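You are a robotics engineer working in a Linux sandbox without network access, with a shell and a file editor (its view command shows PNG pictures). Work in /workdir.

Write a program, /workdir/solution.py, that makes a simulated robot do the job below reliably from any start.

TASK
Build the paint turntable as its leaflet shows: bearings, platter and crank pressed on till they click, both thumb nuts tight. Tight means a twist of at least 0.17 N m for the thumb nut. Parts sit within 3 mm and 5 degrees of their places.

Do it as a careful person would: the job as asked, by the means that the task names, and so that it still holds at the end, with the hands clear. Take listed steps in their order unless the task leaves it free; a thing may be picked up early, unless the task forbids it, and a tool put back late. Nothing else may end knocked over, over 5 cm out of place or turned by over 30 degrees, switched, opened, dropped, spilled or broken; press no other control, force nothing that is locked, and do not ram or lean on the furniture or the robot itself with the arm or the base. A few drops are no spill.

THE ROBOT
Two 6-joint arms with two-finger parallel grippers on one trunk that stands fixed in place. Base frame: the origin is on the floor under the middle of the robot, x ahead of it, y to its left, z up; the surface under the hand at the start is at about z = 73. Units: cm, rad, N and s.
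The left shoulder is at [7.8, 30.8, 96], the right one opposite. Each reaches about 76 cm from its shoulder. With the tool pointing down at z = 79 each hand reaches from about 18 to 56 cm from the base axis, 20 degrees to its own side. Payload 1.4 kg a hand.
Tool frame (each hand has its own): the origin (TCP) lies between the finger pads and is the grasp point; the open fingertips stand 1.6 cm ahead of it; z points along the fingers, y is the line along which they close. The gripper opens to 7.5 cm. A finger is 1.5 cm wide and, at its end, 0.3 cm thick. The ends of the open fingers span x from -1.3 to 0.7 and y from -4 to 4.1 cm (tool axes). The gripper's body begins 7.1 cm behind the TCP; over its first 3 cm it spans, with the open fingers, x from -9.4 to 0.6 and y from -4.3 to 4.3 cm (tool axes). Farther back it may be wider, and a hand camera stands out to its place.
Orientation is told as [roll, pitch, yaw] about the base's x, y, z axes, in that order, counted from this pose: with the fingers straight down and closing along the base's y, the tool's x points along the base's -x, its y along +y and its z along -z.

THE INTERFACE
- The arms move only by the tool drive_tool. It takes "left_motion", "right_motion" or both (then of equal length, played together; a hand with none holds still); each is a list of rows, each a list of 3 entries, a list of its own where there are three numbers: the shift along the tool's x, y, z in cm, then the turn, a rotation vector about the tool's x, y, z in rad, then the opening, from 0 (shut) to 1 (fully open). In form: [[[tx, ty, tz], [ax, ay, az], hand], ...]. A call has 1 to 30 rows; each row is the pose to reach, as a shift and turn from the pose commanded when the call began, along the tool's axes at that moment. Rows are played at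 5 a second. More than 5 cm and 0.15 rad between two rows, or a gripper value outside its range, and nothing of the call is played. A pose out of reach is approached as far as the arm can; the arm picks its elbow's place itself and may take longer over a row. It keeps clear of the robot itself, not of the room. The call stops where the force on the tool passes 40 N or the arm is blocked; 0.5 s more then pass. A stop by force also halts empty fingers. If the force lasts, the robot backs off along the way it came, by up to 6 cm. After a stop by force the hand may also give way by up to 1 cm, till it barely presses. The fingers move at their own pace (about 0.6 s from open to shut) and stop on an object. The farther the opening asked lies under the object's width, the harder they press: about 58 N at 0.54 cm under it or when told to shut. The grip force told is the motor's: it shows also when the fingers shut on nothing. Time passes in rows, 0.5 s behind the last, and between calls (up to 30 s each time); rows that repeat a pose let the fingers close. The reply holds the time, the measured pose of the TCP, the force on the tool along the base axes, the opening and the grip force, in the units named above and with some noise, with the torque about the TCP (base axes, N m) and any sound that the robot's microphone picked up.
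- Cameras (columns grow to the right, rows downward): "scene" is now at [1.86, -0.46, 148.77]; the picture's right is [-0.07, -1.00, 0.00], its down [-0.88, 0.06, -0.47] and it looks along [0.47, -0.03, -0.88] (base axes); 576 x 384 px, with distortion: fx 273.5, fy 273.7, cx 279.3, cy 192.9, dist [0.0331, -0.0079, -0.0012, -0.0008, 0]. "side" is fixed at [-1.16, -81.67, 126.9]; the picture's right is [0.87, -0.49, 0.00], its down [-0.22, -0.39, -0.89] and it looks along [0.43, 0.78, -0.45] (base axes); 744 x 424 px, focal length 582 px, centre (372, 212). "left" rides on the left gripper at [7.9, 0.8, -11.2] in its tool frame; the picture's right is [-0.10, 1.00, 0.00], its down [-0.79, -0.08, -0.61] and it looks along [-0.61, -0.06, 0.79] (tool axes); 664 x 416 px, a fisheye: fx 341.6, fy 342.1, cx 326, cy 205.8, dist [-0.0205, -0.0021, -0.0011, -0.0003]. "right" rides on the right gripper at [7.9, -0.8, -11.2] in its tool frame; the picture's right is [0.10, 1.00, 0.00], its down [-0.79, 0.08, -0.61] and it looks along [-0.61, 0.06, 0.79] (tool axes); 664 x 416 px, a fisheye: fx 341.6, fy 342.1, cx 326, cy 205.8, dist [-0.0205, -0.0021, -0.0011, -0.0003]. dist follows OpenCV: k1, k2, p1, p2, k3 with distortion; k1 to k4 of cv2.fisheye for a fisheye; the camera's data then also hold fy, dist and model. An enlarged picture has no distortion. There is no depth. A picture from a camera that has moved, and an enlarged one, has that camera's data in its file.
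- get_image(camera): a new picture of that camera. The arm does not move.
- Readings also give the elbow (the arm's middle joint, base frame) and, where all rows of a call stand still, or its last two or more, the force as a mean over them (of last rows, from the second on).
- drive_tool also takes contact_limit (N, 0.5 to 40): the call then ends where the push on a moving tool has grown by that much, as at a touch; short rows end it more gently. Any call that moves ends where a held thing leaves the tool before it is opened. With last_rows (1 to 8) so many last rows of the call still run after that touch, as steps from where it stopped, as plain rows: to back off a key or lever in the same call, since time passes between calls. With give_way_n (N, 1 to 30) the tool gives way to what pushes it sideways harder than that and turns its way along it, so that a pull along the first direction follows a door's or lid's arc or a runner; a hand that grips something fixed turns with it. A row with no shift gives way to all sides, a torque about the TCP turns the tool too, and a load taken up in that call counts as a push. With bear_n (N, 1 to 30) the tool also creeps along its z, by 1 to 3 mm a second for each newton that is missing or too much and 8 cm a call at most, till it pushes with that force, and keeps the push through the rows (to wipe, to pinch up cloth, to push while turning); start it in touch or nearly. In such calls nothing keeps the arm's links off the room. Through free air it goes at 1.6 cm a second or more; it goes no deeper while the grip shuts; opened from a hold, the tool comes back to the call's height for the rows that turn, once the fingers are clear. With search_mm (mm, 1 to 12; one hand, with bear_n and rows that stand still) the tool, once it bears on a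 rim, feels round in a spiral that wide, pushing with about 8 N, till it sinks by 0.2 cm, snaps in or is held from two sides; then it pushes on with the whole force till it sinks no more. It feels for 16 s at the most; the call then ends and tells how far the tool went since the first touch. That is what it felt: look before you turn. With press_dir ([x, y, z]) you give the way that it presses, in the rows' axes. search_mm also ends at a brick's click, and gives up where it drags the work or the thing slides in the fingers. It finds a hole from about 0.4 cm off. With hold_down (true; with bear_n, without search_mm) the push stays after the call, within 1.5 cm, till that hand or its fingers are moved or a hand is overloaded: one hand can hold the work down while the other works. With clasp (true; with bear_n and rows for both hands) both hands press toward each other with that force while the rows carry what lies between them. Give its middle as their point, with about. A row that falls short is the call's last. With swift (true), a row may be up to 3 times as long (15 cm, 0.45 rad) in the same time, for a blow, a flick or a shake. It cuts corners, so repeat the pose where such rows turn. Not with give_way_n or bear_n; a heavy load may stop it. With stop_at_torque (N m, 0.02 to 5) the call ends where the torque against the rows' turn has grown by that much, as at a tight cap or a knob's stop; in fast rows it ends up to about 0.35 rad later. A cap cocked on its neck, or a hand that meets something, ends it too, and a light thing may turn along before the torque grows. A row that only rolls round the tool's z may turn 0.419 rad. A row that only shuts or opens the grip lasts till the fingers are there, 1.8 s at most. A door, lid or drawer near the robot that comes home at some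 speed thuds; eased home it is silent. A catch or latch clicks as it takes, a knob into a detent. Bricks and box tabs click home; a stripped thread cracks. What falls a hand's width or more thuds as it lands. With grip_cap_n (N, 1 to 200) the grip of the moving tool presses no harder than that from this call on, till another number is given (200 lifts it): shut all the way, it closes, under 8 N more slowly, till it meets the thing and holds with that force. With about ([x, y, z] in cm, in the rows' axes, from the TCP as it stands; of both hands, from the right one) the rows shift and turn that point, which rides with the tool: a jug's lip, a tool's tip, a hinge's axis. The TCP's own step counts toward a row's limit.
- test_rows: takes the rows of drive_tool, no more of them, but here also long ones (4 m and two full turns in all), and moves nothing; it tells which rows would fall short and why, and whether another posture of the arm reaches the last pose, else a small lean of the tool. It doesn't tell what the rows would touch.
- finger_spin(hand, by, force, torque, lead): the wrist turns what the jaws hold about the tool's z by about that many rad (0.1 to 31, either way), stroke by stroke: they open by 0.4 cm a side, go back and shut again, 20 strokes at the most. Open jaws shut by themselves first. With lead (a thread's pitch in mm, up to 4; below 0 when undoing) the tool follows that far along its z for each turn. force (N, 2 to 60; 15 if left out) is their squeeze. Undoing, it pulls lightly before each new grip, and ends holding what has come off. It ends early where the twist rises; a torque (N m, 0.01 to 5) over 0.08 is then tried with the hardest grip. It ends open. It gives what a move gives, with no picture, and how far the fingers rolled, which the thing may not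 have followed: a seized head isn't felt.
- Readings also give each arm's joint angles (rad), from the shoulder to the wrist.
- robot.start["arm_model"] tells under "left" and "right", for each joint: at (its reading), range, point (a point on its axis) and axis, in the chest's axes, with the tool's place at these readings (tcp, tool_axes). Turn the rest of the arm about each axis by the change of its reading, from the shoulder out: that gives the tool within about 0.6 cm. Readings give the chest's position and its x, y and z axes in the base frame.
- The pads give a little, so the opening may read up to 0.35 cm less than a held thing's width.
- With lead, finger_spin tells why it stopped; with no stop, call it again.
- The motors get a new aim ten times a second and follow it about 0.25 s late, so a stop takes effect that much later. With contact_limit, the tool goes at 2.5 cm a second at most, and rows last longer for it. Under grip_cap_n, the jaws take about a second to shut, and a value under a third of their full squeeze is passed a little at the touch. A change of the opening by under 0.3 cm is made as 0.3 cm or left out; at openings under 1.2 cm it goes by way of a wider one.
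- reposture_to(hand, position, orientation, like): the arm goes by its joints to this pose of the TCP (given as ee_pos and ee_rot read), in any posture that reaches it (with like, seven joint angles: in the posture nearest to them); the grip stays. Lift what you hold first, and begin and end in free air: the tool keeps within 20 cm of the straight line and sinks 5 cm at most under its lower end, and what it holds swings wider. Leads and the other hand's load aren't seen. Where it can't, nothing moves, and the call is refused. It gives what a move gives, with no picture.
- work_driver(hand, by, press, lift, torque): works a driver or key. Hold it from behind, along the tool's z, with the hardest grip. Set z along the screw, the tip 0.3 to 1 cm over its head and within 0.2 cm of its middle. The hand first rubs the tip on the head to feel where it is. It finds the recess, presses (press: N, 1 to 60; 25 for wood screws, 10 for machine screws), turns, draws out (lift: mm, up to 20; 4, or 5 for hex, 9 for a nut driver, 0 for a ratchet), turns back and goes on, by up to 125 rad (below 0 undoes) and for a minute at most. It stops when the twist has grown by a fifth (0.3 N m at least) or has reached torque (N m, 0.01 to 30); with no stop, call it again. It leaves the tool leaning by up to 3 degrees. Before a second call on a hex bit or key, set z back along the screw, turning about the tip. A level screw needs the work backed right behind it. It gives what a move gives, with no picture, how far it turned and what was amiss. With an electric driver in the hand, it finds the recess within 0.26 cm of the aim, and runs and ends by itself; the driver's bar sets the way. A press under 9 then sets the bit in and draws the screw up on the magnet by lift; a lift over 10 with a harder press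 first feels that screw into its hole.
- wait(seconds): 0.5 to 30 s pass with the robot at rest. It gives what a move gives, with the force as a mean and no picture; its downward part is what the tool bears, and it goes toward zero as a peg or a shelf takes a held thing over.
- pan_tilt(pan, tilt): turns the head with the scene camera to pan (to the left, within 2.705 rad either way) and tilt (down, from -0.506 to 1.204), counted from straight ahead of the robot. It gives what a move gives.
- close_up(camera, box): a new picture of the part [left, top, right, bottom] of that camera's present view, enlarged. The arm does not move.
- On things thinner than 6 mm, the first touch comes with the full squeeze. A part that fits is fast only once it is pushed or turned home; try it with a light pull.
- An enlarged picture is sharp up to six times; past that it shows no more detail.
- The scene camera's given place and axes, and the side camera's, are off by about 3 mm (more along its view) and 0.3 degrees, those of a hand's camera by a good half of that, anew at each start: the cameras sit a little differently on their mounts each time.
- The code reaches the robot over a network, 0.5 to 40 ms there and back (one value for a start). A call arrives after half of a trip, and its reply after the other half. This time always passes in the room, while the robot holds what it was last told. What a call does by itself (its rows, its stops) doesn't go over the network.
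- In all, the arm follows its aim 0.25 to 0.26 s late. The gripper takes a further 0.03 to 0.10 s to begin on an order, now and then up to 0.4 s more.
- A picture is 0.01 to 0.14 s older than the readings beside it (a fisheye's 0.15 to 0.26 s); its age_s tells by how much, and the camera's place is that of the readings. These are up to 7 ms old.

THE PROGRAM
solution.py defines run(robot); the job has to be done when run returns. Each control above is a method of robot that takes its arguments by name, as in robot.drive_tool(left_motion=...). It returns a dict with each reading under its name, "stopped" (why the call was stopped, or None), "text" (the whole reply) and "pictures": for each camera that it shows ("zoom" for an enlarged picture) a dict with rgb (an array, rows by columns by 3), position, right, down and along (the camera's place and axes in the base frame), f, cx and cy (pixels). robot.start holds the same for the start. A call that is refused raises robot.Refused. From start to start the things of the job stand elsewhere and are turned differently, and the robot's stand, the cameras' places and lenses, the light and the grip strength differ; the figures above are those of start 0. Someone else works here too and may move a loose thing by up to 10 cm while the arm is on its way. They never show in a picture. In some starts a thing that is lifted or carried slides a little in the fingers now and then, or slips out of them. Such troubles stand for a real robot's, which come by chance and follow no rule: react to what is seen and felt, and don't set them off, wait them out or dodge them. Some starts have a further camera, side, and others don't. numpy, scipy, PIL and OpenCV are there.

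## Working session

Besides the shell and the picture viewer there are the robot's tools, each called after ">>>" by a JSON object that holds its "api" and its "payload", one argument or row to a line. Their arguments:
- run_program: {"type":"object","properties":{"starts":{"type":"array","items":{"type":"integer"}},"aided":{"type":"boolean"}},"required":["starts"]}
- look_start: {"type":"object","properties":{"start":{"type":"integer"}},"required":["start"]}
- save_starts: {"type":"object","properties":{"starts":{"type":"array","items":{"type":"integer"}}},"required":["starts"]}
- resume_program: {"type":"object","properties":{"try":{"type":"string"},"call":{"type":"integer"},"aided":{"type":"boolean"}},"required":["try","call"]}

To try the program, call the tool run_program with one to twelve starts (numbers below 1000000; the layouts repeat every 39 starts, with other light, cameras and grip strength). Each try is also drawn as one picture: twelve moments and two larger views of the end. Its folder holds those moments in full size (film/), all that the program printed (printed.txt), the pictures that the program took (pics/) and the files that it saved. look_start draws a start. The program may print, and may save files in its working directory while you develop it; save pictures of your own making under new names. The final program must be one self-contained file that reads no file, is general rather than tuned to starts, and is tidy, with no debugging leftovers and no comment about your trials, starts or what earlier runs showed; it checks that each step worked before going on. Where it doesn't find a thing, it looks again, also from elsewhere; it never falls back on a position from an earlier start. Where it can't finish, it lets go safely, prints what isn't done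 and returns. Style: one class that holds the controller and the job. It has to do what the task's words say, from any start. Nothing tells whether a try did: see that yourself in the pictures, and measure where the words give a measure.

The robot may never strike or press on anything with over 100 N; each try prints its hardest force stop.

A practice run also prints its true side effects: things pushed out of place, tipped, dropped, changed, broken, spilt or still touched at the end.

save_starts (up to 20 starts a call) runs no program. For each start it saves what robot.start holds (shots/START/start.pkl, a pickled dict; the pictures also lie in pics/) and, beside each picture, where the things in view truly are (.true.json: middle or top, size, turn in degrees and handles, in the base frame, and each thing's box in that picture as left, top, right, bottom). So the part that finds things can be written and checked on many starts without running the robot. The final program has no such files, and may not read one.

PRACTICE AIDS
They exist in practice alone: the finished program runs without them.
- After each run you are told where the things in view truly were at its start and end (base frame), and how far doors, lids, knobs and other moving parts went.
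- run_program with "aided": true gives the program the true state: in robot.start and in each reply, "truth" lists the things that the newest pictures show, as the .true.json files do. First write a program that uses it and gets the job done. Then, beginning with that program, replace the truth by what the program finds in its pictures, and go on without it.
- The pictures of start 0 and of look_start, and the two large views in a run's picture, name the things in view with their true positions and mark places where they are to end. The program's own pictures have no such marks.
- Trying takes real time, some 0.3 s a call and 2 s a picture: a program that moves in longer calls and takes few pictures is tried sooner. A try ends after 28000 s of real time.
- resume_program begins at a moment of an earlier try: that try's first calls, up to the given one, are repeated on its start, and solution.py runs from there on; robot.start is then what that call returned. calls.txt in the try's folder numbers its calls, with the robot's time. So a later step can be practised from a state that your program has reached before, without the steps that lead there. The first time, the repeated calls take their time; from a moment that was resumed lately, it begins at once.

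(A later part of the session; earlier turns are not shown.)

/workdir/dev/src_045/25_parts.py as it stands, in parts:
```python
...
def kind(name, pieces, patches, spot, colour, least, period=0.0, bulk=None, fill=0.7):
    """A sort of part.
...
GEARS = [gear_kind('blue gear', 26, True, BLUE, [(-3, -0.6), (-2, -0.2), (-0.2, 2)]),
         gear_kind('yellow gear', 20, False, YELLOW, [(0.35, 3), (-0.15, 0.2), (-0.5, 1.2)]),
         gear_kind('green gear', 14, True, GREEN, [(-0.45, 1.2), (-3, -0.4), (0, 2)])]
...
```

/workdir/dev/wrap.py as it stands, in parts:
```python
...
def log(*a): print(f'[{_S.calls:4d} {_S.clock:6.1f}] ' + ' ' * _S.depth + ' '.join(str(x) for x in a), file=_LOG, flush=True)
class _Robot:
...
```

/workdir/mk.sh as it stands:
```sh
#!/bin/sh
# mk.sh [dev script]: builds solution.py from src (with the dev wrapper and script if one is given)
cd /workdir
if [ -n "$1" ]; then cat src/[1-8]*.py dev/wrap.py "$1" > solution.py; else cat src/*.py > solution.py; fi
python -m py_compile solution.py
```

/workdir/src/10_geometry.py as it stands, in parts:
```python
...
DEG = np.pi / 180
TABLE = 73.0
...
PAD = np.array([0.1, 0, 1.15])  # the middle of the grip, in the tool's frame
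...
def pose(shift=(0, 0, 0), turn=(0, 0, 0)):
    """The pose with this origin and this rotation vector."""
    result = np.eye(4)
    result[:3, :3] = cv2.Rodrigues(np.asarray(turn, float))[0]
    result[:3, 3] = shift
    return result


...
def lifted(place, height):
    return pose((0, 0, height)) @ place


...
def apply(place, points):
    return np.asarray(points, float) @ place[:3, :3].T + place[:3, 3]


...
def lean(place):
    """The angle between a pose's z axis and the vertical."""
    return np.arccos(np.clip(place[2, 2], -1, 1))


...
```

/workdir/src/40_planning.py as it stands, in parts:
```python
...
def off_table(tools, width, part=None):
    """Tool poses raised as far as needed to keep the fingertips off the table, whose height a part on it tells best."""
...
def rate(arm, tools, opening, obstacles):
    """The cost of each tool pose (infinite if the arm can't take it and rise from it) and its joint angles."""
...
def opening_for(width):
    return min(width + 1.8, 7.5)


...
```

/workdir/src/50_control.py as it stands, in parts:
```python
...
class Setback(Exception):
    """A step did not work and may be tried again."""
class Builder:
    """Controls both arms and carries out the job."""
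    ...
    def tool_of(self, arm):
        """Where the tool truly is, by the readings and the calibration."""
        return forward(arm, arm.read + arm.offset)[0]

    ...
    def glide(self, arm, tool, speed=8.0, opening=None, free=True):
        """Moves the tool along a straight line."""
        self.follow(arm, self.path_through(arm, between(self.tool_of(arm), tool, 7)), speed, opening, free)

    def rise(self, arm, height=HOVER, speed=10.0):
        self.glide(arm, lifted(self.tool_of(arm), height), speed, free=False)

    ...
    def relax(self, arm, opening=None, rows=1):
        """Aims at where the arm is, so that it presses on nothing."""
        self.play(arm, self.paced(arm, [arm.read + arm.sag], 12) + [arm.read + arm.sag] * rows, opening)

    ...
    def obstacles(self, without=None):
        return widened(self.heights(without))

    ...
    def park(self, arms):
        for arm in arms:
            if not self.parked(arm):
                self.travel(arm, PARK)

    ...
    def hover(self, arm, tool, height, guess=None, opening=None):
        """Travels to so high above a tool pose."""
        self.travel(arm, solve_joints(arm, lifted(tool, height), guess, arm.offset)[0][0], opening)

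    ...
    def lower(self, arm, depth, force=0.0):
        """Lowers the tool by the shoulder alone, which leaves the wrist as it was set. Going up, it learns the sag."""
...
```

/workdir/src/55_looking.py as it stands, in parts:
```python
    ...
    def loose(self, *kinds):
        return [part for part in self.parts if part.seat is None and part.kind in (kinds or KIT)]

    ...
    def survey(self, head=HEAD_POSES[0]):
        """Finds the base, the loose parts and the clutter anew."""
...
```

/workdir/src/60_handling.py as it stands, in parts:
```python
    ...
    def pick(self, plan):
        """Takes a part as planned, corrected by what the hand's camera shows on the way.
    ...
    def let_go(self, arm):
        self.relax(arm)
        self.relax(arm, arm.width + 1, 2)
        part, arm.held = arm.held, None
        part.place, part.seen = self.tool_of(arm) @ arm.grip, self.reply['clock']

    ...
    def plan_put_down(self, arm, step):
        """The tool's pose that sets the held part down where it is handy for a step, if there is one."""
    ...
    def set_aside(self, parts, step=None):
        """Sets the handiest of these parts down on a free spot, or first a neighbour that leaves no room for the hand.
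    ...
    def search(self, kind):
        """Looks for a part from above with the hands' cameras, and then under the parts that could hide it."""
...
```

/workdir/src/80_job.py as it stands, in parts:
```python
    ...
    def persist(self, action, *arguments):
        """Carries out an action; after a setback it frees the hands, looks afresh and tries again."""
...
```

```bash
cd /workdir && cat src/40_planning.py
```

```text
# ---------------------------------------------------------------- room for the hand

MARGINS = np.array([0, 0.25, 0.5, 0.75, 1.0, 1.5, 2.0, 3.0])
HOVER = 5.5
TILTS = np.array([-25, -16, -8, 0, 8, 16, 24, 32, 40, 46]) * DEG
TIPS = np.array([[x, y, 1.6] for x in (-0.55, 0.62) for y in (-0.5, 0.5)])


def solids_of(parts):
    return [(part.place, part.kind.bulk) for part in parts]


def raised(heights, things):
    """A height map with the (pose, pieces) of things added."""
    heights = heights.copy()
    for place, pieces in things:
        for piece in pieces:
            corners = apply(place, piece)
            cells = cv2.convexHull(np.round((corners[:, 1::-1] - GRID_ORIGIN[::-1]) / CELL * 16).astype(np.int32))
            mask = cv2.fillConvexPoly(np.zeros(GRID_SHAPE, np.uint8), cells, 1, cv2.LINE_8, 4) > 0
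            heights[mask] = np.maximum(heights[mask], corners[:, 2].max() - TABLE)
    return heights


def widened(heights):
    """A height map grown by each of the margins; the bare table does not count."""
    heights = np.where(heights > 0, heights, -9).astype(np.float32)
    return np.dstack([cv2.dilate(heights, disc(margin / CELL)) for margin in MARGINS])


def gaps(obstacles, tools, points):
    """For each tool pose, the distance of each of the hand's points from the obstacles, and its height."""
    points = carried(tools, points)
    heights = points[..., 2] - TABLE
    rows, columns = cell_of(points)
    near = heights < obstacles[rows, columns, -1] + MARGINS[-1]
    above = np.maximum(heights[near][:, None] - obstacles[rows[near], columns[near]], 0)
    distances = np.full(heights.shape, MARGINS[-1])
    distances[near] = np.minimum(np.hypot(above, MARGINS).min(1), MARGINS[-1])
    return distances, heights


def out_of_sight(obstacles, point, eyes):
    """For each of the eyes, whether something on the table hides a point from it."""
    rays = point + np.linspace(0.12, 0.8, 24)[:, None, None] * (eyes - point)
    return (obstacles[(*cell_of(rays), 0)] > rays[..., 2] - TABLE).any(0)


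def in_front(thing, point, eye):
    """Whether a thing lies on the eye's side of a point."""
    corners = thing.kind.corners
    nearest = np.clip(apply(inv(thing.place), point), corners.min(0), corners.max(0))
    return (apply(thing.place, 0.95 * nearest + 0.05 * thing.kind.middle) - point) @ (eye - point) > 0


def platform_gaps(arm, angles, points):
    """For each set of readings, how much more room the hand has from the robot's platform than the robot demands."""
    beyond = (carried(forward(arm, angles)[0], points) - arm.origin)[..., ::2] - PLATFORM_EDGE
    distances = norm(np.maximum(beyond, 0), axis=2) + np.minimum(beyond.max(2), 0)
    return (distances - np.where(points[:, 0] > 2, 1.1, 1.7)).min(1) - arm.berth


def off_table(tools, width, part=None):
    """Tool poses raised as far as needed to keep the fingertips off the table, whose height a part on it tells best."""
    table = min(apply(part.place, part.kind.corners)[:, 2].min(), TABLE + 0.3) if part else TABLE
    tools = np.array(tools).reshape(-1, 4, 4)
    lowest = (tools[:, 2, :3] @ (TIPS * [1, width, 1]).T).min(1) + tools[:, 2, 3]
    tools[:, 2, 3] += np.maximum(table + 0.22 - lowest, 0)
    return tools


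def rate(arm, tools, opening, obstacles):
    """The cost of each tool pose (infinite if the arm can't take it and rise from it) and its joint angles."""
    costs, angles = np.full(len(tools), np.inf), np.zeros((len(tools), 6))
    wrists = tools[:, :3, 3] - 24 * tools[:, :3, 2] - 4.4 * tools[:, :3, 0]
    chosen = np.flatnonzero((tools[:, 2, 2] < -0.3) & (norm(wrists[:, :2] - arm.points[0, :2], axis=1) < 58))
    if len(chosen):
        angles[chosen], room = solve_joints(arm, tools[chosen], offset=arm.offset)
        chosen, room = chosen[room > 0.05], room[room > 0.05]
    if len(chosen):
        above, room_above = solve_joints(arm, pose(HOVER * UP) @ tools[chosen], angles[chosen], arm.offset)
        points = hand_points(opening)
        spare = np.minimum(*(platform_gaps(arm, each, points[points[:, 2] < -2]) for each in (angles[chosen], above)))
        room = np.minimum(room, room_above + 0.03)
        distances, heights = gaps(obstacles, tools[chosen], points)
        distances = np.where(points[:, 2] < 0.6, np.minimum(distances, np.maximum(heights, 0)), distances)
        nearest = distances.min(1)
        costs[chosen] = (0.5 * np.exp(-distances / 0.22).sum(1) + 6 * np.exp(-nearest / 0.3) + 40 * (nearest < 0.1)
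                         + 4 * np.exp(-room / 0.08) + 4 * np.exp((0.5 - above[:, 2]) / 0.2) + 5 * np.exp(-spare / 0.6)
                         + np.where((room > 0.05) & (spare > -0.2), 0, np.inf))
    return costs, angles


def cramped(costs, reach):
    """For the costs of a full circle of headings, the worst within so many places to either side."""
    return np.minimum(np.max([np.roll(costs, k, -1) for k in range(-reach, reach + 1)], 0), 60)


def grip_pose(kind, place, heading, tilt):
    """The tool's pose in a part's frame, with the pads on the part and the fingertips no lower than it allows."""
    drop = max((TIPS - PAD) @ [np.sin(tilt), 0, np.cos(tilt)])
    return tool_pose((place, 0, kind.hold.floor + drop), heading, tilt) @ pose(-PAD)


def upright_tilt(grips):
    """The tool's tilt at which a part that has this pose in the tool's frame stands most upright."""
    return np.arctan2(-grips[..., 0, 2], -grips[..., 2, 2])


def least_lean(grips):
    """The least lean with which a part in this grip can be set down on the table."""
    tilts = np.clip(upright_tilt(grips), -24 * DEG, 42 * DEG)
    return np.arccos(np.clip(-grips[..., 0, 2] * np.sin(tilts) - grips[..., 2, 2] * np.cos(tilts), -1, 1))


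def overturned(part):
    return lean(part.place) > part.kind.hold.settles + 5 * DEG


def upside_down(part):
    return lean(part.place) > 150 * DEG


def restless(part):
    """Whether a part may wander over the table, as the small gear does when it leans on its stub and teeth."""
    return part.kind is GEARS[2] and 0.2 < lean(part.place) < 1


def opening_for(width):
    return min(width + 1.8, 7.5)


def standing_grips(part):
    """Groups of (tool poses, width, opening, cost) for the grips in which a part is put on its seat.

    If there is room, the fingers open wider than a gear's teeth, so that they cannot tip it over.
    """
    kind, width = part.kind, part.kind.hold.width
    holds = np.array([grip_pose(kind, place, heading, tilt) for place in kind.hold.places
                      for heading in kind.hold.headings or np.arange(24) * 15 * DEG for tilt in TILTS])
    tools = (part.place if kind.hold.headings else swung(part.place)) @ holds
    openings = [(opening_for(2 * kind.corners[:, 0].max() - 0.5), 0), (opening_for(width), 5)] if kind in GEARS \
        else [(opening_for(width), 0)]
    return [] if overturned(part) else [(tools, width, opening, cost) for opening, cost in openings]


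def lying_grips(part):
    """Groups of (tool poses, width, opening, cost) for grips across a part that does not stand."""
    kind, axes, rolls = part.kind, part.place[:3, :3].T, [0]
    if lean(part.place) < 12 * DEG:
        return []
    if kind is CRANK:
        spans = [([axes[axis]], middle, width) for axis, middle, width in CRANK_SPANS if abs(axes[axis, 2]) < 0.3]
    elif kind is COVER:
        spans = [([line], (0, 0, 0.4), width) for line, width in zip(axes[1:], (3.2, 0.8)) if abs(line[2]) < 0.3]
    else:
        radii = norm(kind.corners[:, :2], axis=1)
        lines = ring(1, 0, corners=24)[:12] if abs(axes[2, 2]) > 0.98 else [np.cross(UP, axes[2])]
        spans = [(lines, (0, 0, kind.corners[radii > radii.max() - 0.02, 2].mean()), 2 * radii.max())]
        rolls = [0] if len(lines) > 1 else [0, -0.2, 0.2, -0.4, 0.4]
    return [(np.array([pose(apply(part.place, middle), roll * axes[2])
                       @ tool_pose((0, 0, 0), np.arctan2(line[1], line[0]) + side, tilt) @ pose(0.2 * UP - PAD)
                       for line in lines for side in (-np.pi / 2, np.pi / 2) for tilt in np.arange(-28, 57, 4) * DEG]),
             width, opening_for(width), 8 * abs(roll) + 8 * (kind is CRANK and width < 1.5))
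            for lines, middle, width in spans for roll in rolls]


def runs_into(part, tools, opening):
    """For each tool pose, whether the open fingers would run into the part that they are to take."""
    points = hand_points(opening)
    points = points[points[:, 2] > -2.5]
    points = np.hstack([carried(inv(part.place) @ lifted(tools, height), points) for height in (0, 0.7)])
    faces = [ConvexHull(piece).equations for piece in part.kind.bulk]
    return np.any([((points @ each[:, :3].T + each[:, 3]).max(2) < 0.15).any(1) for each in faces], 0)


def moved_with(kind, tool, old, new):
    """A tool pose that follows a part from its old pose to its new one, but not a round part's turn about its axis."""
    if kind.hold.headings:
        return new @ inv(old) @ tool
    return pose(new[:3, 3], np.cross(old[:3, 2], new[:3, 2])) @ pose(-old[:3, 3]) @ tool


def squared(kind, grip, pivot):
    """A part's pose in the tool's frame once the pads have centred its pivot and turned it flat against them."""
    if kind.hold.headings:
        across = grip[:3, np.abs(grip[1, :3]).argmax()]
        across = across * np.sign(across[1])
    else:
        across, pivot = np.array([0, 1, 0]) - grip[1, 2] * grip[:3, 2], pivot * UP
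    pivot = apply(grip, pivot)
    return pose(pivot * [1, 0, 1], np.cross(across / norm(across), [0, 1, 0])) @ pose(-pivot) @ grip


def sits(step, local):
    """Whether a part with this pose on the base is at its place, or started there if it has yet to be driven home."""
    allowance = step.entry - step.seat[2, 3] - 0.1 if step.kind in (NUT, *CLICKING) else 0.25
    return local is not None and abs(local[2, 3] - step.seat[2, 3]) < allowance and lean(local) < 0.1


def tight(twists):
    """Whether these readings of a nut's twist, good to about 0.06 N m each, bear out the 0.17 N m that is asked."""
    second, highest = sorted([0, 0, *twists])[-2:]
    return highest > 0.27 or second > 0.2
```

```bash
cd /workdir && cp -r src dev/src_ctx14 && cat > dev/x10.py <<'EOF'
def state(b, tag):
    for g in b.loose(GEARS[2]): log('STATE', tag, apply(g.place, g.kind.middle), 'lean', round(lean(g.place) / DEG))
_see = Builder.see_part
def _see2(self, arm, part, reach):
    v = _see(self, arm, part, reach); log('SEEN', part.kind.name, apply(part.place, part.kind.middle), 'lean', round(lean(part.place) / DEG), 'v', v); return v
Builder.see_part = _see2
def lay_leaning(b):
    gear = b.loose(GEARS[2])[0]
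    for _ in range(3):
        plan = b.plan(gear)
        if b.pick(plan): break
    arm = plan.arm; tool0 = b.plan_put_down(arm, None); best = None
    for d in np.arange(-60, 61, 2) * DEG:
        tool = tool0 @ pose(PAD, (0, d, 0)) @ pose(-PAD)
        tool[2, 3] += TABLE - apply(tool @ arm.grip, gear.kind.corners)[:, 2].min(); tool = off_table(tool, arm.span + 1)[0]
        c = rate(arm, tool[None], 4, b.obstacles())[0][0] + abs(lean(tool @ arm.grip) / DEG - 33)
        if best is None or c < best[0]: best = (c, tool)
    tool = best[1]
    b.hover(arm, tool, 4); b.glide(arm, lifted(tool, 0.5), 5); b.lower(arm, (b.tool_of(arm) - tool)[2, 3] + 0.2, 1)
    b.let_go(arm); b.relax(arm, opening_for(arm.span) + 0.6, 2); b.rise(arm, speed=6); state(b, 'laid')
def upright(b):
    for _ in range(5):
        if not b.loose(GEARS[2]): b.search(GEARS[2])
        gear = b.loose(GEARS[2])[0]
        if lean(gear.place) < 0.2: return
        b.set_aside([gear], b.step); state(b, 'aside')
    raise Setback('never upright')
def run(robot):
    try:
        b = Builder(_Robot(robot)); b.step = b.steps[5]
        if not b.persist(b.prepare): return
        state(b, 'first')
        for rep in range(3):
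            b.tried, b.absent = [], []
            ok = b.persist(upright, b); state(b, f'RESULT {rep} {ok}')
            if not ok or rep == 2: break
            b.tried, b.absent = [], []
            if not b.persist(lay_leaning, b): break
            if rep == 1: b.survey(); state(b, 'surveyed')
        b.park(b.arms)
    except Exception: log(traceback.format_exc()); raise
EOF
./mk.sh dev/x10.py
```

```text
(no output)
```

>>> {"api": "run_program", "payload": {
  "starts": [21,60,99,138,177,109,12,7]
}}

```text
start 21: the program ran to its end; ended at 290 s after 198 calls; force stops 0; side effects: none; picture: runs/050_start21/film.png
truly, at the start (base frame, cm): turntable base middle [46.6, -5.8, 75.8], turned -107.0 degrees; blue gear middle [62.1, -35.5, 75.3], turned 152.0 degrees; yellow gear middle [51.6, -31.6, 74.7], turned -174.0 degrees; green gear middle [34.1, 5.1, 74.3], turned 48.0 degrees; spacer sleeve middle [36.9, -18.7, 74.0], turned -80.0 degrees; spacer sleeve middle [42.8, -28.7, 74.0], turned -48.0 degrees; clear cover middle [32.0, -9.3, 74.6], turned -90.0 degrees; ball bearing middle [37.4, -1.1, 73.4], turned -146.0 degrees; ball bearing middle [26.6, 7.1, 73.4], turned 79.0 degrees; ball bearing middle [57.8, 6.0, 73.4], turned -113.0 degrees; thumb nut middle [49.6, -22.1, 73.7], turned 50.0 degrees; thumb nut middle [29.5, -25.8, 73.7], turned 25.0 degrees; white platter middle [57.7, 15.2, 74.0], turned 104.0 degrees; red crank middle [36.9, -31.5, 73.9], turned -155.0 degrees; blue pipe middle [36.5, -38.5, 78.1], turned 90.0 degrees; white pipe middle [41.5, -38.5, 78.1], turned 90.0 degrees
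truly, at the end (base frame, cm): turntable base middle [46.6, -5.8, 75.8], turned -107.0 degrees; blue gear middle [62.1, -35.5, 75.3], turned 152.0 degrees; yellow gear middle [51.6, -31.6, 74.7], turned -174.0 degrees; green gear middle [40.1, 4.7, 75.3], turned -24.0 degrees; spacer sleeve middle [36.9, -18.7, 74.0], turned -80.0 degrees; spacer sleeve middle [42.8, -28.7, 74.0], turned -48.0 degrees; clear cover middle [32.0, -9.3, 74.6], turned -90.0 degrees; ball bearing middle [37.4, -1.1, 73.4], turned -146.0 degrees; ball bearing middle [26.6, 7.1, 73.4], turned 79.0 degrees; ball bearing middle [57.8, 6.0, 73.4], turned -113.0 degrees; thumb nut middle [49.6, -22.1, 73.7], turned 50.0 degrees; thumb nut middle [29.5, -25.8, 73.7], turned 25.0 degrees; white platter middle [57.7, 15.2, 74.0], turned 104.0 degrees; red crank middle [36.9, -31.5, 73.9], turned -155.0 degrees; blue valve middle [33.2, -55.6, 76.2], turned -145.0 degrees; orange valve middle [33.0, -62.8, 76.2], turned -110.0 degrees

start 60: the program ran to its end; ended at 303 s after 199 calls; force stops 0; side effects: none; picture: runs/050_start60/film.png
truly, at the start (base frame, cm): turntable base middle [46.6, -5.8, 75.8], turned -107.0 degrees; blue gear middle [62.1, -35.5, 75.3], turned 152.0 degrees; yellow gear middle [51.6, -31.6, 74.7], turned -174.0 degrees; green gear middle [34.1, 5.1, 74.3], turned 48.0 degrees; spacer sleeve middle [36.9, -18.7, 74.0], turned -80.0 degrees; spacer sleeve middle [42.8, -28.7, 74.0], turned -48.0 degrees; clear cover middle [32.0, -9.3, 74.6], turned -90.0 degrees; ball bearing middle [37.4, -1.1, 73.4], turned -146.0 degrees; ball bearing middle [26.6, 7.1, 73.4], turned 79.0 degrees; ball bearing middle [57.8, 6.0, 73.4], turned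 -113.0 degrees; thumb nut middle [49.6, -22.1, 73.7], turned 50.0 degrees; thumb nut middle [29.5, -25.8, 73.7], turned 25.0 degrees; white platter middle [57.7, 15.2, 74.0], turned 104.0 degrees; red crank middle [36.9, -31.5, 73.9], turned -155.0 degrees; blue pipe middle [36.5, -38.5, 78.1], turned 90.0 degrees; white pipe middle [41.5, -38.5, 78.1], turned 90.0 degrees
truly, at the end (base frame, cm): turntable base middle [46.6, -5.8, 75.8], turned -107.0 degrees; blue gear middle [62.1, -35.5, 75.3], turned 152.0 degrees; yellow gear middle [51.6, -31.6, 74.7], turned -174.0 degrees; green gear middle [45.2, -24.5, 75.3], turned 162.0 degrees; spacer sleeve middle [36.9, -18.7, 74.0], turned -80.0 degrees; spacer sleeve middle [42.8, -28.7, 74.0], turned -48.0 degrees; clear cover middle [32.0, -9.3, 74.6], turned -90.0 degrees; ball bearing middle [37.4, -1.1, 73.4], turned -146.0 degrees; ball bearing middle [26.6, 7.1, 73.4], turned 79.0 degrees; ball bearing middle [57.8, 6.0, 73.4], turned -113.0 degrees; thumb nut middle [49.6, -22.1, 73.7], turned 50.0 degrees; thumb nut middle [29.5, -25.8, 73.7], turned 25.0 degrees; white platter middle [57.7, 15.2, 74.0], turned 104.0 degrees; red crank middle [36.9, -31.5, 73.9], turned -155.0 degrees; blue valve middle [33.2, -55.6, 76.2], turned -145.0 degrees; orange valve middle [33.0, -62.8, 76.2], turned -110.0 degrees

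start 99: the program ran to its end; ended at 314 s after 216 calls; force stops 0; side effects: none; picture: runs/050_start99/film.png
truly, at the start (base frame, cm): turntable base middle [46.6, -5.8, 75.8], turned -107.0 degrees; blue gear middle [62.1, -35.5, 75.3], turned 152.0 degrees; yellow gear middle [51.6, -31.6, 74.7], turned -174.0 degrees; green gear middle [34.1, 5.1, 74.3], turned 48.0 degrees; spacer sleeve middle [36.9, -18.7, 74.0], turned -80.0 degrees; spacer sleeve middle [42.8, -28.7, 74.0], turned -48.0 degrees; clear cover middle [32.0, -9.3, 74.6], turned -90.0 degrees; ball bearing middle [37.4, -1.1, 73.4], turned -146.0 degrees; ball bearing middle [26.6, 7.1, 73.4], turned 79.0 degrees; ball bearing middle [57.8, 6.0, 73.4], turned -113.0 degrees; thumb nut middle [49.6, -22.1, 73.7], turned 50.0 degrees; thumb nut middle [29.5, -25.8, 73.7], turned 25.0 degrees; white platter middle [57.7, 15.2, 74.0], turned 104.0 degrees; red crank middle [36.9, -31.5, 73.9], turned -155.0 degrees; blue pipe middle [36.5, -38.5, 78.1], turned 90.0 degrees; blue valve middle [33.2, -55.6, 76.2], turned -145.0 degrees
truly, at the end (base frame, cm): turntable base middle [46.6, -5.8, 75.8], turned -107.0 degrees; blue gear middle [62.1, -35.5, 75.3], turned 152.0 degrees; yellow gear middle [51.6, -31.6, 74.7], turned -174.0 degrees; green gear middle [41.8, -22.5, 75.3], turned 10.0 degrees; spacer sleeve middle [36.8, -18.8, 74.0], turned -79.0 degrees; spacer sleeve middle [42.8, -28.7, 74.0], turned -48.0 degrees; clear cover middle [32.0, -9.3, 74.6], turned -90.0 degrees; ball bearing middle [37.4, -1.1, 73.4], turned -146.0 degrees; ball bearing middle [26.6, 7.1, 73.4], turned 79.0 degrees; ball bearing middle [57.8, 6.0, 73.4], turned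 -113.0 degrees; thumb nut middle [49.6, -22.1, 73.7], turned 50.0 degrees; thumb nut middle [29.5, -25.8, 73.7], turned 25.0 degrees; white platter middle [57.7, 15.2, 74.0], turned 104.0 degrees; red crank middle [36.9, -31.5, 73.9], turned -155.0 degrees; blue valve middle [33.2, -55.6, 76.2], turned -145.0 degrees; orange valve middle [33.0, -62.8, 76.2], turned -110.0 degrees
[174] Setback: the green gear is not where it was.

start 138: the program ran to its end; ended at 300 s after 207 calls; force stops 0; side effects: none; picture: runs/050_start138/film.png
truly, at the start (base frame, cm): turntable base middle [46.6, -5.8, 75.8], turned -107.0 degrees; blue gear middle [62.1, -35.5, 75.3], turned 152.0 degrees; yellow gear middle [51.6, -31.6, 74.7], turned -174.0 degrees; green gear middle [34.1, 5.1, 74.3], turned 48.0 degrees; spacer sleeve middle [36.9, -18.7, 74.0], turned -80.0 degrees; spacer sleeve middle [42.8, -28.7, 74.0], turned -48.0 degrees; clear cover middle [32.0, -9.3, 74.6], turned -90.0 degrees; ball bearing middle [37.4, -1.1, 73.4], turned -146.0 degrees; ball bearing middle [26.6, 7.1, 73.4], turned 79.0 degrees; ball bearing middle [57.8, 6.0, 73.4], turned -113.0 degrees; thumb nut middle [49.6, -22.1, 73.7], turned 50.0 degrees; thumb nut middle [29.5, -25.8, 73.7], turned 25.0 degrees; white platter middle [57.7, 15.2, 74.0], turned 104.0 degrees; red crank middle [36.9, -31.5, 73.9], turned -155.0 degrees; blue valve middle [33.2, -55.6, 76.2], turned -145.0 degrees; stop cap middle [34.5, -49.0, 74.5], turned 90.0 degrees
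truly, at the end (base frame, cm): turntable base middle [46.6, -5.8, 75.8], turned -107.0 degrees; blue gear middle [62.1, -35.5, 75.3], turned 152.0 degrees; yellow gear middle [51.6, -31.6, 74.7], turned -174.0 degrees; green gear middle [41.0, 4.9, 75.3], turned 147.0 degrees; spacer sleeve middle [36.9, -18.7, 74.0], turned -80.0 degrees; spacer sleeve middle [42.8, -28.7, 74.0], turned -48.0 degrees; clear cover middle [32.0, -9.3, 74.6], turned -90.0 degrees; ball bearing middle [37.4, -1.1, 73.4], turned -146.0 degrees; ball bearing middle [26.6, 7.1, 73.4], turned 79.0 degrees; ball bearing middle [57.8, 6.0, 73.4], turned -113.0 degrees; thumb nut middle [49.6, -22.1, 73.7], turned 50.0 degrees; thumb nut middle [29.5, -25.8, 73.7], turned 25.0 degrees; white platter middle [57.7, 15.2, 74.0], turned 104.0 degrees; red crank middle [36.9, -31.5, 73.9], turned -155.0 degrees; blue valve middle [33.2, -55.6, 76.2], turned -145.0 degrees; orange valve middle [33.0, -62.8, 76.2], turned -110.0 degrees

start 177: the program ran to its end; ended at 324 s after 219 calls; force stops 0; side effects: none; picture: runs/050_start177/film.png
truly, at the start (base frame, cm): turntable base middle [46.6, -5.8, 75.8], turned -107.0 degrees; blue gear middle [62.1, -35.5, 75.3], turned 152.0 degrees; yellow gear middle [51.6, -31.6, 74.7], turned -174.0 degrees; green gear middle [34.1, 5.1, 74.3], turned 48.0 degrees; spacer sleeve middle [36.9, -18.7, 74.0], turned -80.0 degrees; spacer sleeve middle [42.8, -28.7, 74.0], turned -48.0 degrees; clear cover middle [32.0, -9.2, 74.6], turned -90.0 degrees; ball bearing middle [37.4, -1.1, 73.4], turned -146.0 degrees; ball bearing middle [26.6, 7.1, 73.4], turned 79.0 degrees; ball bearing middle [57.8, 6.0, 73.4],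 turned -113.0 degrees; thumb nut middle [49.6, -22.1, 73.7], turned 50.0 degrees; thumb nut middle [29.5, -25.8, 73.7], turned 25.0 degrees; white platter middle [57.7, 15.2, 74.0], turned 104.0 degrees; red crank middle [36.9, -31.5, 73.9], turned -155.0 degrees; blue pipe middle [36.5, -38.5, 78.1], turned 90.0 degrees; blue valve middle [33.2, -55.6, 76.2], turned -145.0 degrees
truly, at the end (base frame, cm): turntable base middle [46.6, -5.8, 75.8], turned -107.0 degrees; blue gear middle [62.1, -35.5, 75.3], turned 152.0 degrees; yellow gear middle [51.6, -31.6, 74.7], turned -174.0 degrees; green gear middle [40.1, 5.0, 75.3], turned 139.0 degrees; spacer sleeve middle [36.9, -18.7, 74.0], turned -80.0 degrees; spacer sleeve middle [42.8, -28.7, 74.0], turned -48.0 degrees; clear cover middle [32.0, -9.2, 74.6], turned -90.0 degrees; ball bearing middle [37.4, -1.1, 73.4], turned -146.0 degrees; ball bearing middle [26.6, 7.1, 73.4], turned 79.0 degrees; ball bearing middle [57.8, 6.0, 73.4], turned -113.0 degrees; thumb nut middle [49.6, -22.1, 73.7], turned 50.0 degrees; thumb nut middle [29.5, -25.8, 73.7], turned 25.0 degrees; white platter middle [57.7, 15.2, 74.0], turned 104.0 degrees; red crank middle [36.9, -31.5, 73.9], turned -155.0 degrees; blue valve middle [33.2, -55.6, 76.2], turned -145.0 degrees; orange valve middle [33.1, -62.8, 76.2], turned -110.0 degrees
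[95] Setback: the green gear is not where it was.

start 109: the program ran to its end; ended at 296 s after 234 calls; force stops 0; side effects: none; picture: runs/050_start109/film.png
truly, at the start (base frame, cm): turntable base middle [48.5, -4.3, 75.8], turned -90.0 degrees; blue gear middle [63.7, -28.6, 75.3], turned -76.0 degrees; yellow gear middle [58.0, -20.7, 74.7], turned 98.0 degrees; green gear middle [43.3, -21.8, 75.3], turned 71.0 degrees; spacer sleeve middle [49.4, 15.2, 74.0], turned -123.0 degrees; spacer sleeve middle [31.0, 10.1, 74.0], turned 71.0 degrees; clear cover middle [37.0, -4.3, 74.6], turned -90.0 degrees; ball bearing middle [35.8, 11.9, 73.4], turned -44.0 degrees; ball bearing middle [54.6, 0.9, 73.4], turned -165.0 degrees; ball bearing middle [41.6, 15.9, 73.4], turned 136.0 degrees; thumb nut middle [52.2, 10.6, 73.7], turned -104.0 degrees; thumb nut middle [56.5, -6.6, 73.7], turned -94.0 degrees; white platter middle [60.2, 16.8, 74.0], turned 172.0 degrees; red crank middle [42.8, -2.4, 73.9], turned 106.0 degrees; blue pipe middle [41.5, -33.5, 78.1], turned 90.0 degrees; white pipe middle [46.5, -33.5, 78.1], turned 90.0 degrees
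truly, at the end (base frame, cm): turntable base middle [48.5, -4.3, 75.8], turned -90.0 degrees; blue gear middle [63.7, -28.6, 75.3], turned -76.0 degrees; yellow gear middle [58.0, -20.7, 74.7], turned 98.0 degrees; green gear middle [49.4, -25.3, 75.3], turned -43.0 degrees; spacer sleeve middle [49.4, 15.2, 74.0], turned -123.0 degrees; spacer sleeve middle [31.0, 10.1, 74.0], turned 71.0 degrees; clear cover middle [37.0, -4.3, 74.6], turned -90.0 degrees; ball bearing middle [35.8, 11.9, 73.4], turned -44.0 degrees; ball bearing middle [54.6, 0.9, 73.4], turned -165.0 degrees; ball bearing middle [41.6, 15.9, 73.4], turned 136.0 degrees; thumb nut middle [52.2, 10.6, 73.7], turned -104.0 degrees; thumb nut middle [56.5, -6.6, 73.7], turned -94.0 degrees; white platter middle [60.2, 16.8, 74.0], turned 172.0 degrees; red crank middle [42.8, -2.4, 73.9], turned 106.0 degrees; orange valve middle [38.0, -57.8, 76.2], turned -110.0 degrees; blue valve middle [38.2, -50.6, 76.2], turned -145.0 degrees

start 12: the program ran to its end; ended at 203 s after 149 calls; force stops 0; side effects: none; picture: runs/050_start12/film.png
truly, at the start (base frame, cm): turntable base middle [36.6, -10.3, 75.8], turned -84.0 degrees; blue gear middle [52.0, -9.0, 76.0], turned -90.0 degrees; yellow gear middle [47.4, -27.5, 74.7], turned -9.0 degrees; green gear middle [37.5, -27.9, 75.3], turned 158.0 degrees; spacer sleeve middle [51.9, 18.3, 74.0], turned 34.0 degrees; spacer sleeve middle [59.4, 4.9, 74.0], turned -28.0 degrees; clear cover middle [26.9, -8.5, 74.6], turned -89.0 degrees; ball bearing middle [33.9, 11.6, 73.4], turned 151.0 degrees; ball bearing middle [21.7, 7.3, 73.4], turned -113.0 degrees; ball bearing middle [21.2, -2.5, 73.4], turned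 -124.0 degrees; thumb nut middle [28.0, 10.8, 73.7], turned 15.0 degrees; thumb nut middle [43.5, -17.4, 73.7], turned 87.0 degrees; white platter middle [46.8, 10.8, 74.0], turned 134.0 degrees; red crank middle [46.1, 2.3, 73.9], turned -174.0 degrees; blue pipe middle [31.5, -38.5, 78.1], turned 90.0 degrees; white pipe middle [36.5, -38.5, 78.1], turned 90.0 degrees
truly, at the end (base frame, cm): turntable base middle [36.6, -10.3, 75.8], turned -84.0 degrees; blue gear middle [52.0, -9.0, 76.0], turned -90.0 degrees; yellow gear middle [47.4, -27.5, 74.7], turned -9.0 degrees; green gear middle [40.0, -30.4, 75.3], turned 166.0 degrees; spacer sleeve middle [51.9, 18.3, 74.0], turned 34.0 degrees; spacer sleeve middle [59.4, 4.9, 74.0], turned -28.0 degrees; clear cover middle [26.9, -8.5, 74.6], turned -89.0 degrees; ball bearing middle [33.9, 11.6, 73.4], turned 151.0 degrees; ball bearing middle [21.7, 7.3, 73.4], turned -113.0 degrees; ball bearing middle [21.2, -2.5, 73.4], turned -124.0 degrees; thumb nut middle [28.0, 10.8, 73.7], turned 15.0 degrees; thumb nut middle [43.5, -17.4, 73.7], turned 87.0 degrees; white platter middle [46.8, 10.8, 74.0], turned 134.0 degrees; red crank middle [46.1, 2.3, 73.9], turned -174.0 degrees; blue valve middle [28.2, -55.6, 76.2], turned -145.0 degrees; orange valve middle [28.0, -62.8, 76.2], turned -110.0 degrees

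start 7: the program ran to its end; ended at 211 s after 149 calls; force stops 0; side effects: none; picture: runs/050_start7/film.png
truly, at the start (base frame, cm): turntable base middle [38.5, -12.3, 75.8], turned -91.0 degrees; blue gear middle [47.1, -21.3, 75.3], turned 150.0 degrees; yellow gear middle [35.6, 9.8, 74.7], turned 8.0 degrees; green gear middle [30.5, -29.2, 75.3], turned -7.0 degrees; spacer sleeve middle [38.5, 2.4, 74.0], turned -60.0 degrees; spacer sleeve middle [27.1, 2.3, 74.0], turned 114.0 degrees; clear cover middle [27.0, -14.3, 74.6], turned -90.0 degrees; ball bearing middle [27.1, 7.8, 73.4], turned -138.0 degrees; ball bearing middle [31.4, -3.6, 73.4], turned 24.0 degrees; ball bearing middle [33.7, 3.6, 73.4], turned 40.0 degrees; thumb nut middle [21.5, -10.3, 73.7], turned 71.0 degrees; thumb nut middle [47.1, -31.0, 73.7], turned -54.0 degrees; white platter middle [48.8, 6.8, 74.0], turned 88.0 degrees; red crank middle [53.3, -30.8, 73.9], turned -67.0 degrees; blue pipe middle [31.5, -43.5, 78.1], turned 90.0 degrees; white pipe middle [36.5, -43.5, 78.1], turned 90.0 degrees
truly, at the end (base frame, cm): turntable base middle [38.5, -12.3, 75.8], turned -91.0 degrees; blue gear middle [47.1, -21.3, 75.3], turned 150.0 degrees; yellow gear middle [35.6, 9.8, 74.7], turned 8.0 degrees; green gear middle [40.0, -34.8, 75.3], turned 73.0 degrees; spacer sleeve middle [38.5, 2.4, 74.0], turned -60.0 degrees; spacer sleeve middle [27.1, 2.3, 74.0], turned 114.0 degrees; clear cover middle [27.0, -14.3, 74.6], turned -90.0 degrees; ball bearing middle [27.1, 7.8, 73.4], turned -138.0 degrees; ball bearing middle [31.4, -3.6, 73.4], turned 24.0 degrees; ball bearing middle [33.7, 3.6, 73.4], turned 40.0 degrees; thumb nut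 middle [21.5, -10.3, 73.7], turned 71.0 degrees; thumb nut middle [47.1, -31.0, 73.7], turned -54.0 degrees; white platter middle [48.8, 6.8, 74.0], turned 88.0 degrees; red crank middle [53.3, -30.8, 73.9], turned -67.0 degrees; blue valve middle [28.2, -60.6, 76.2], turned -145.0 degrees; stop cap middle [29.5, -54.0, 74.5], turned 90.0 degrees
```

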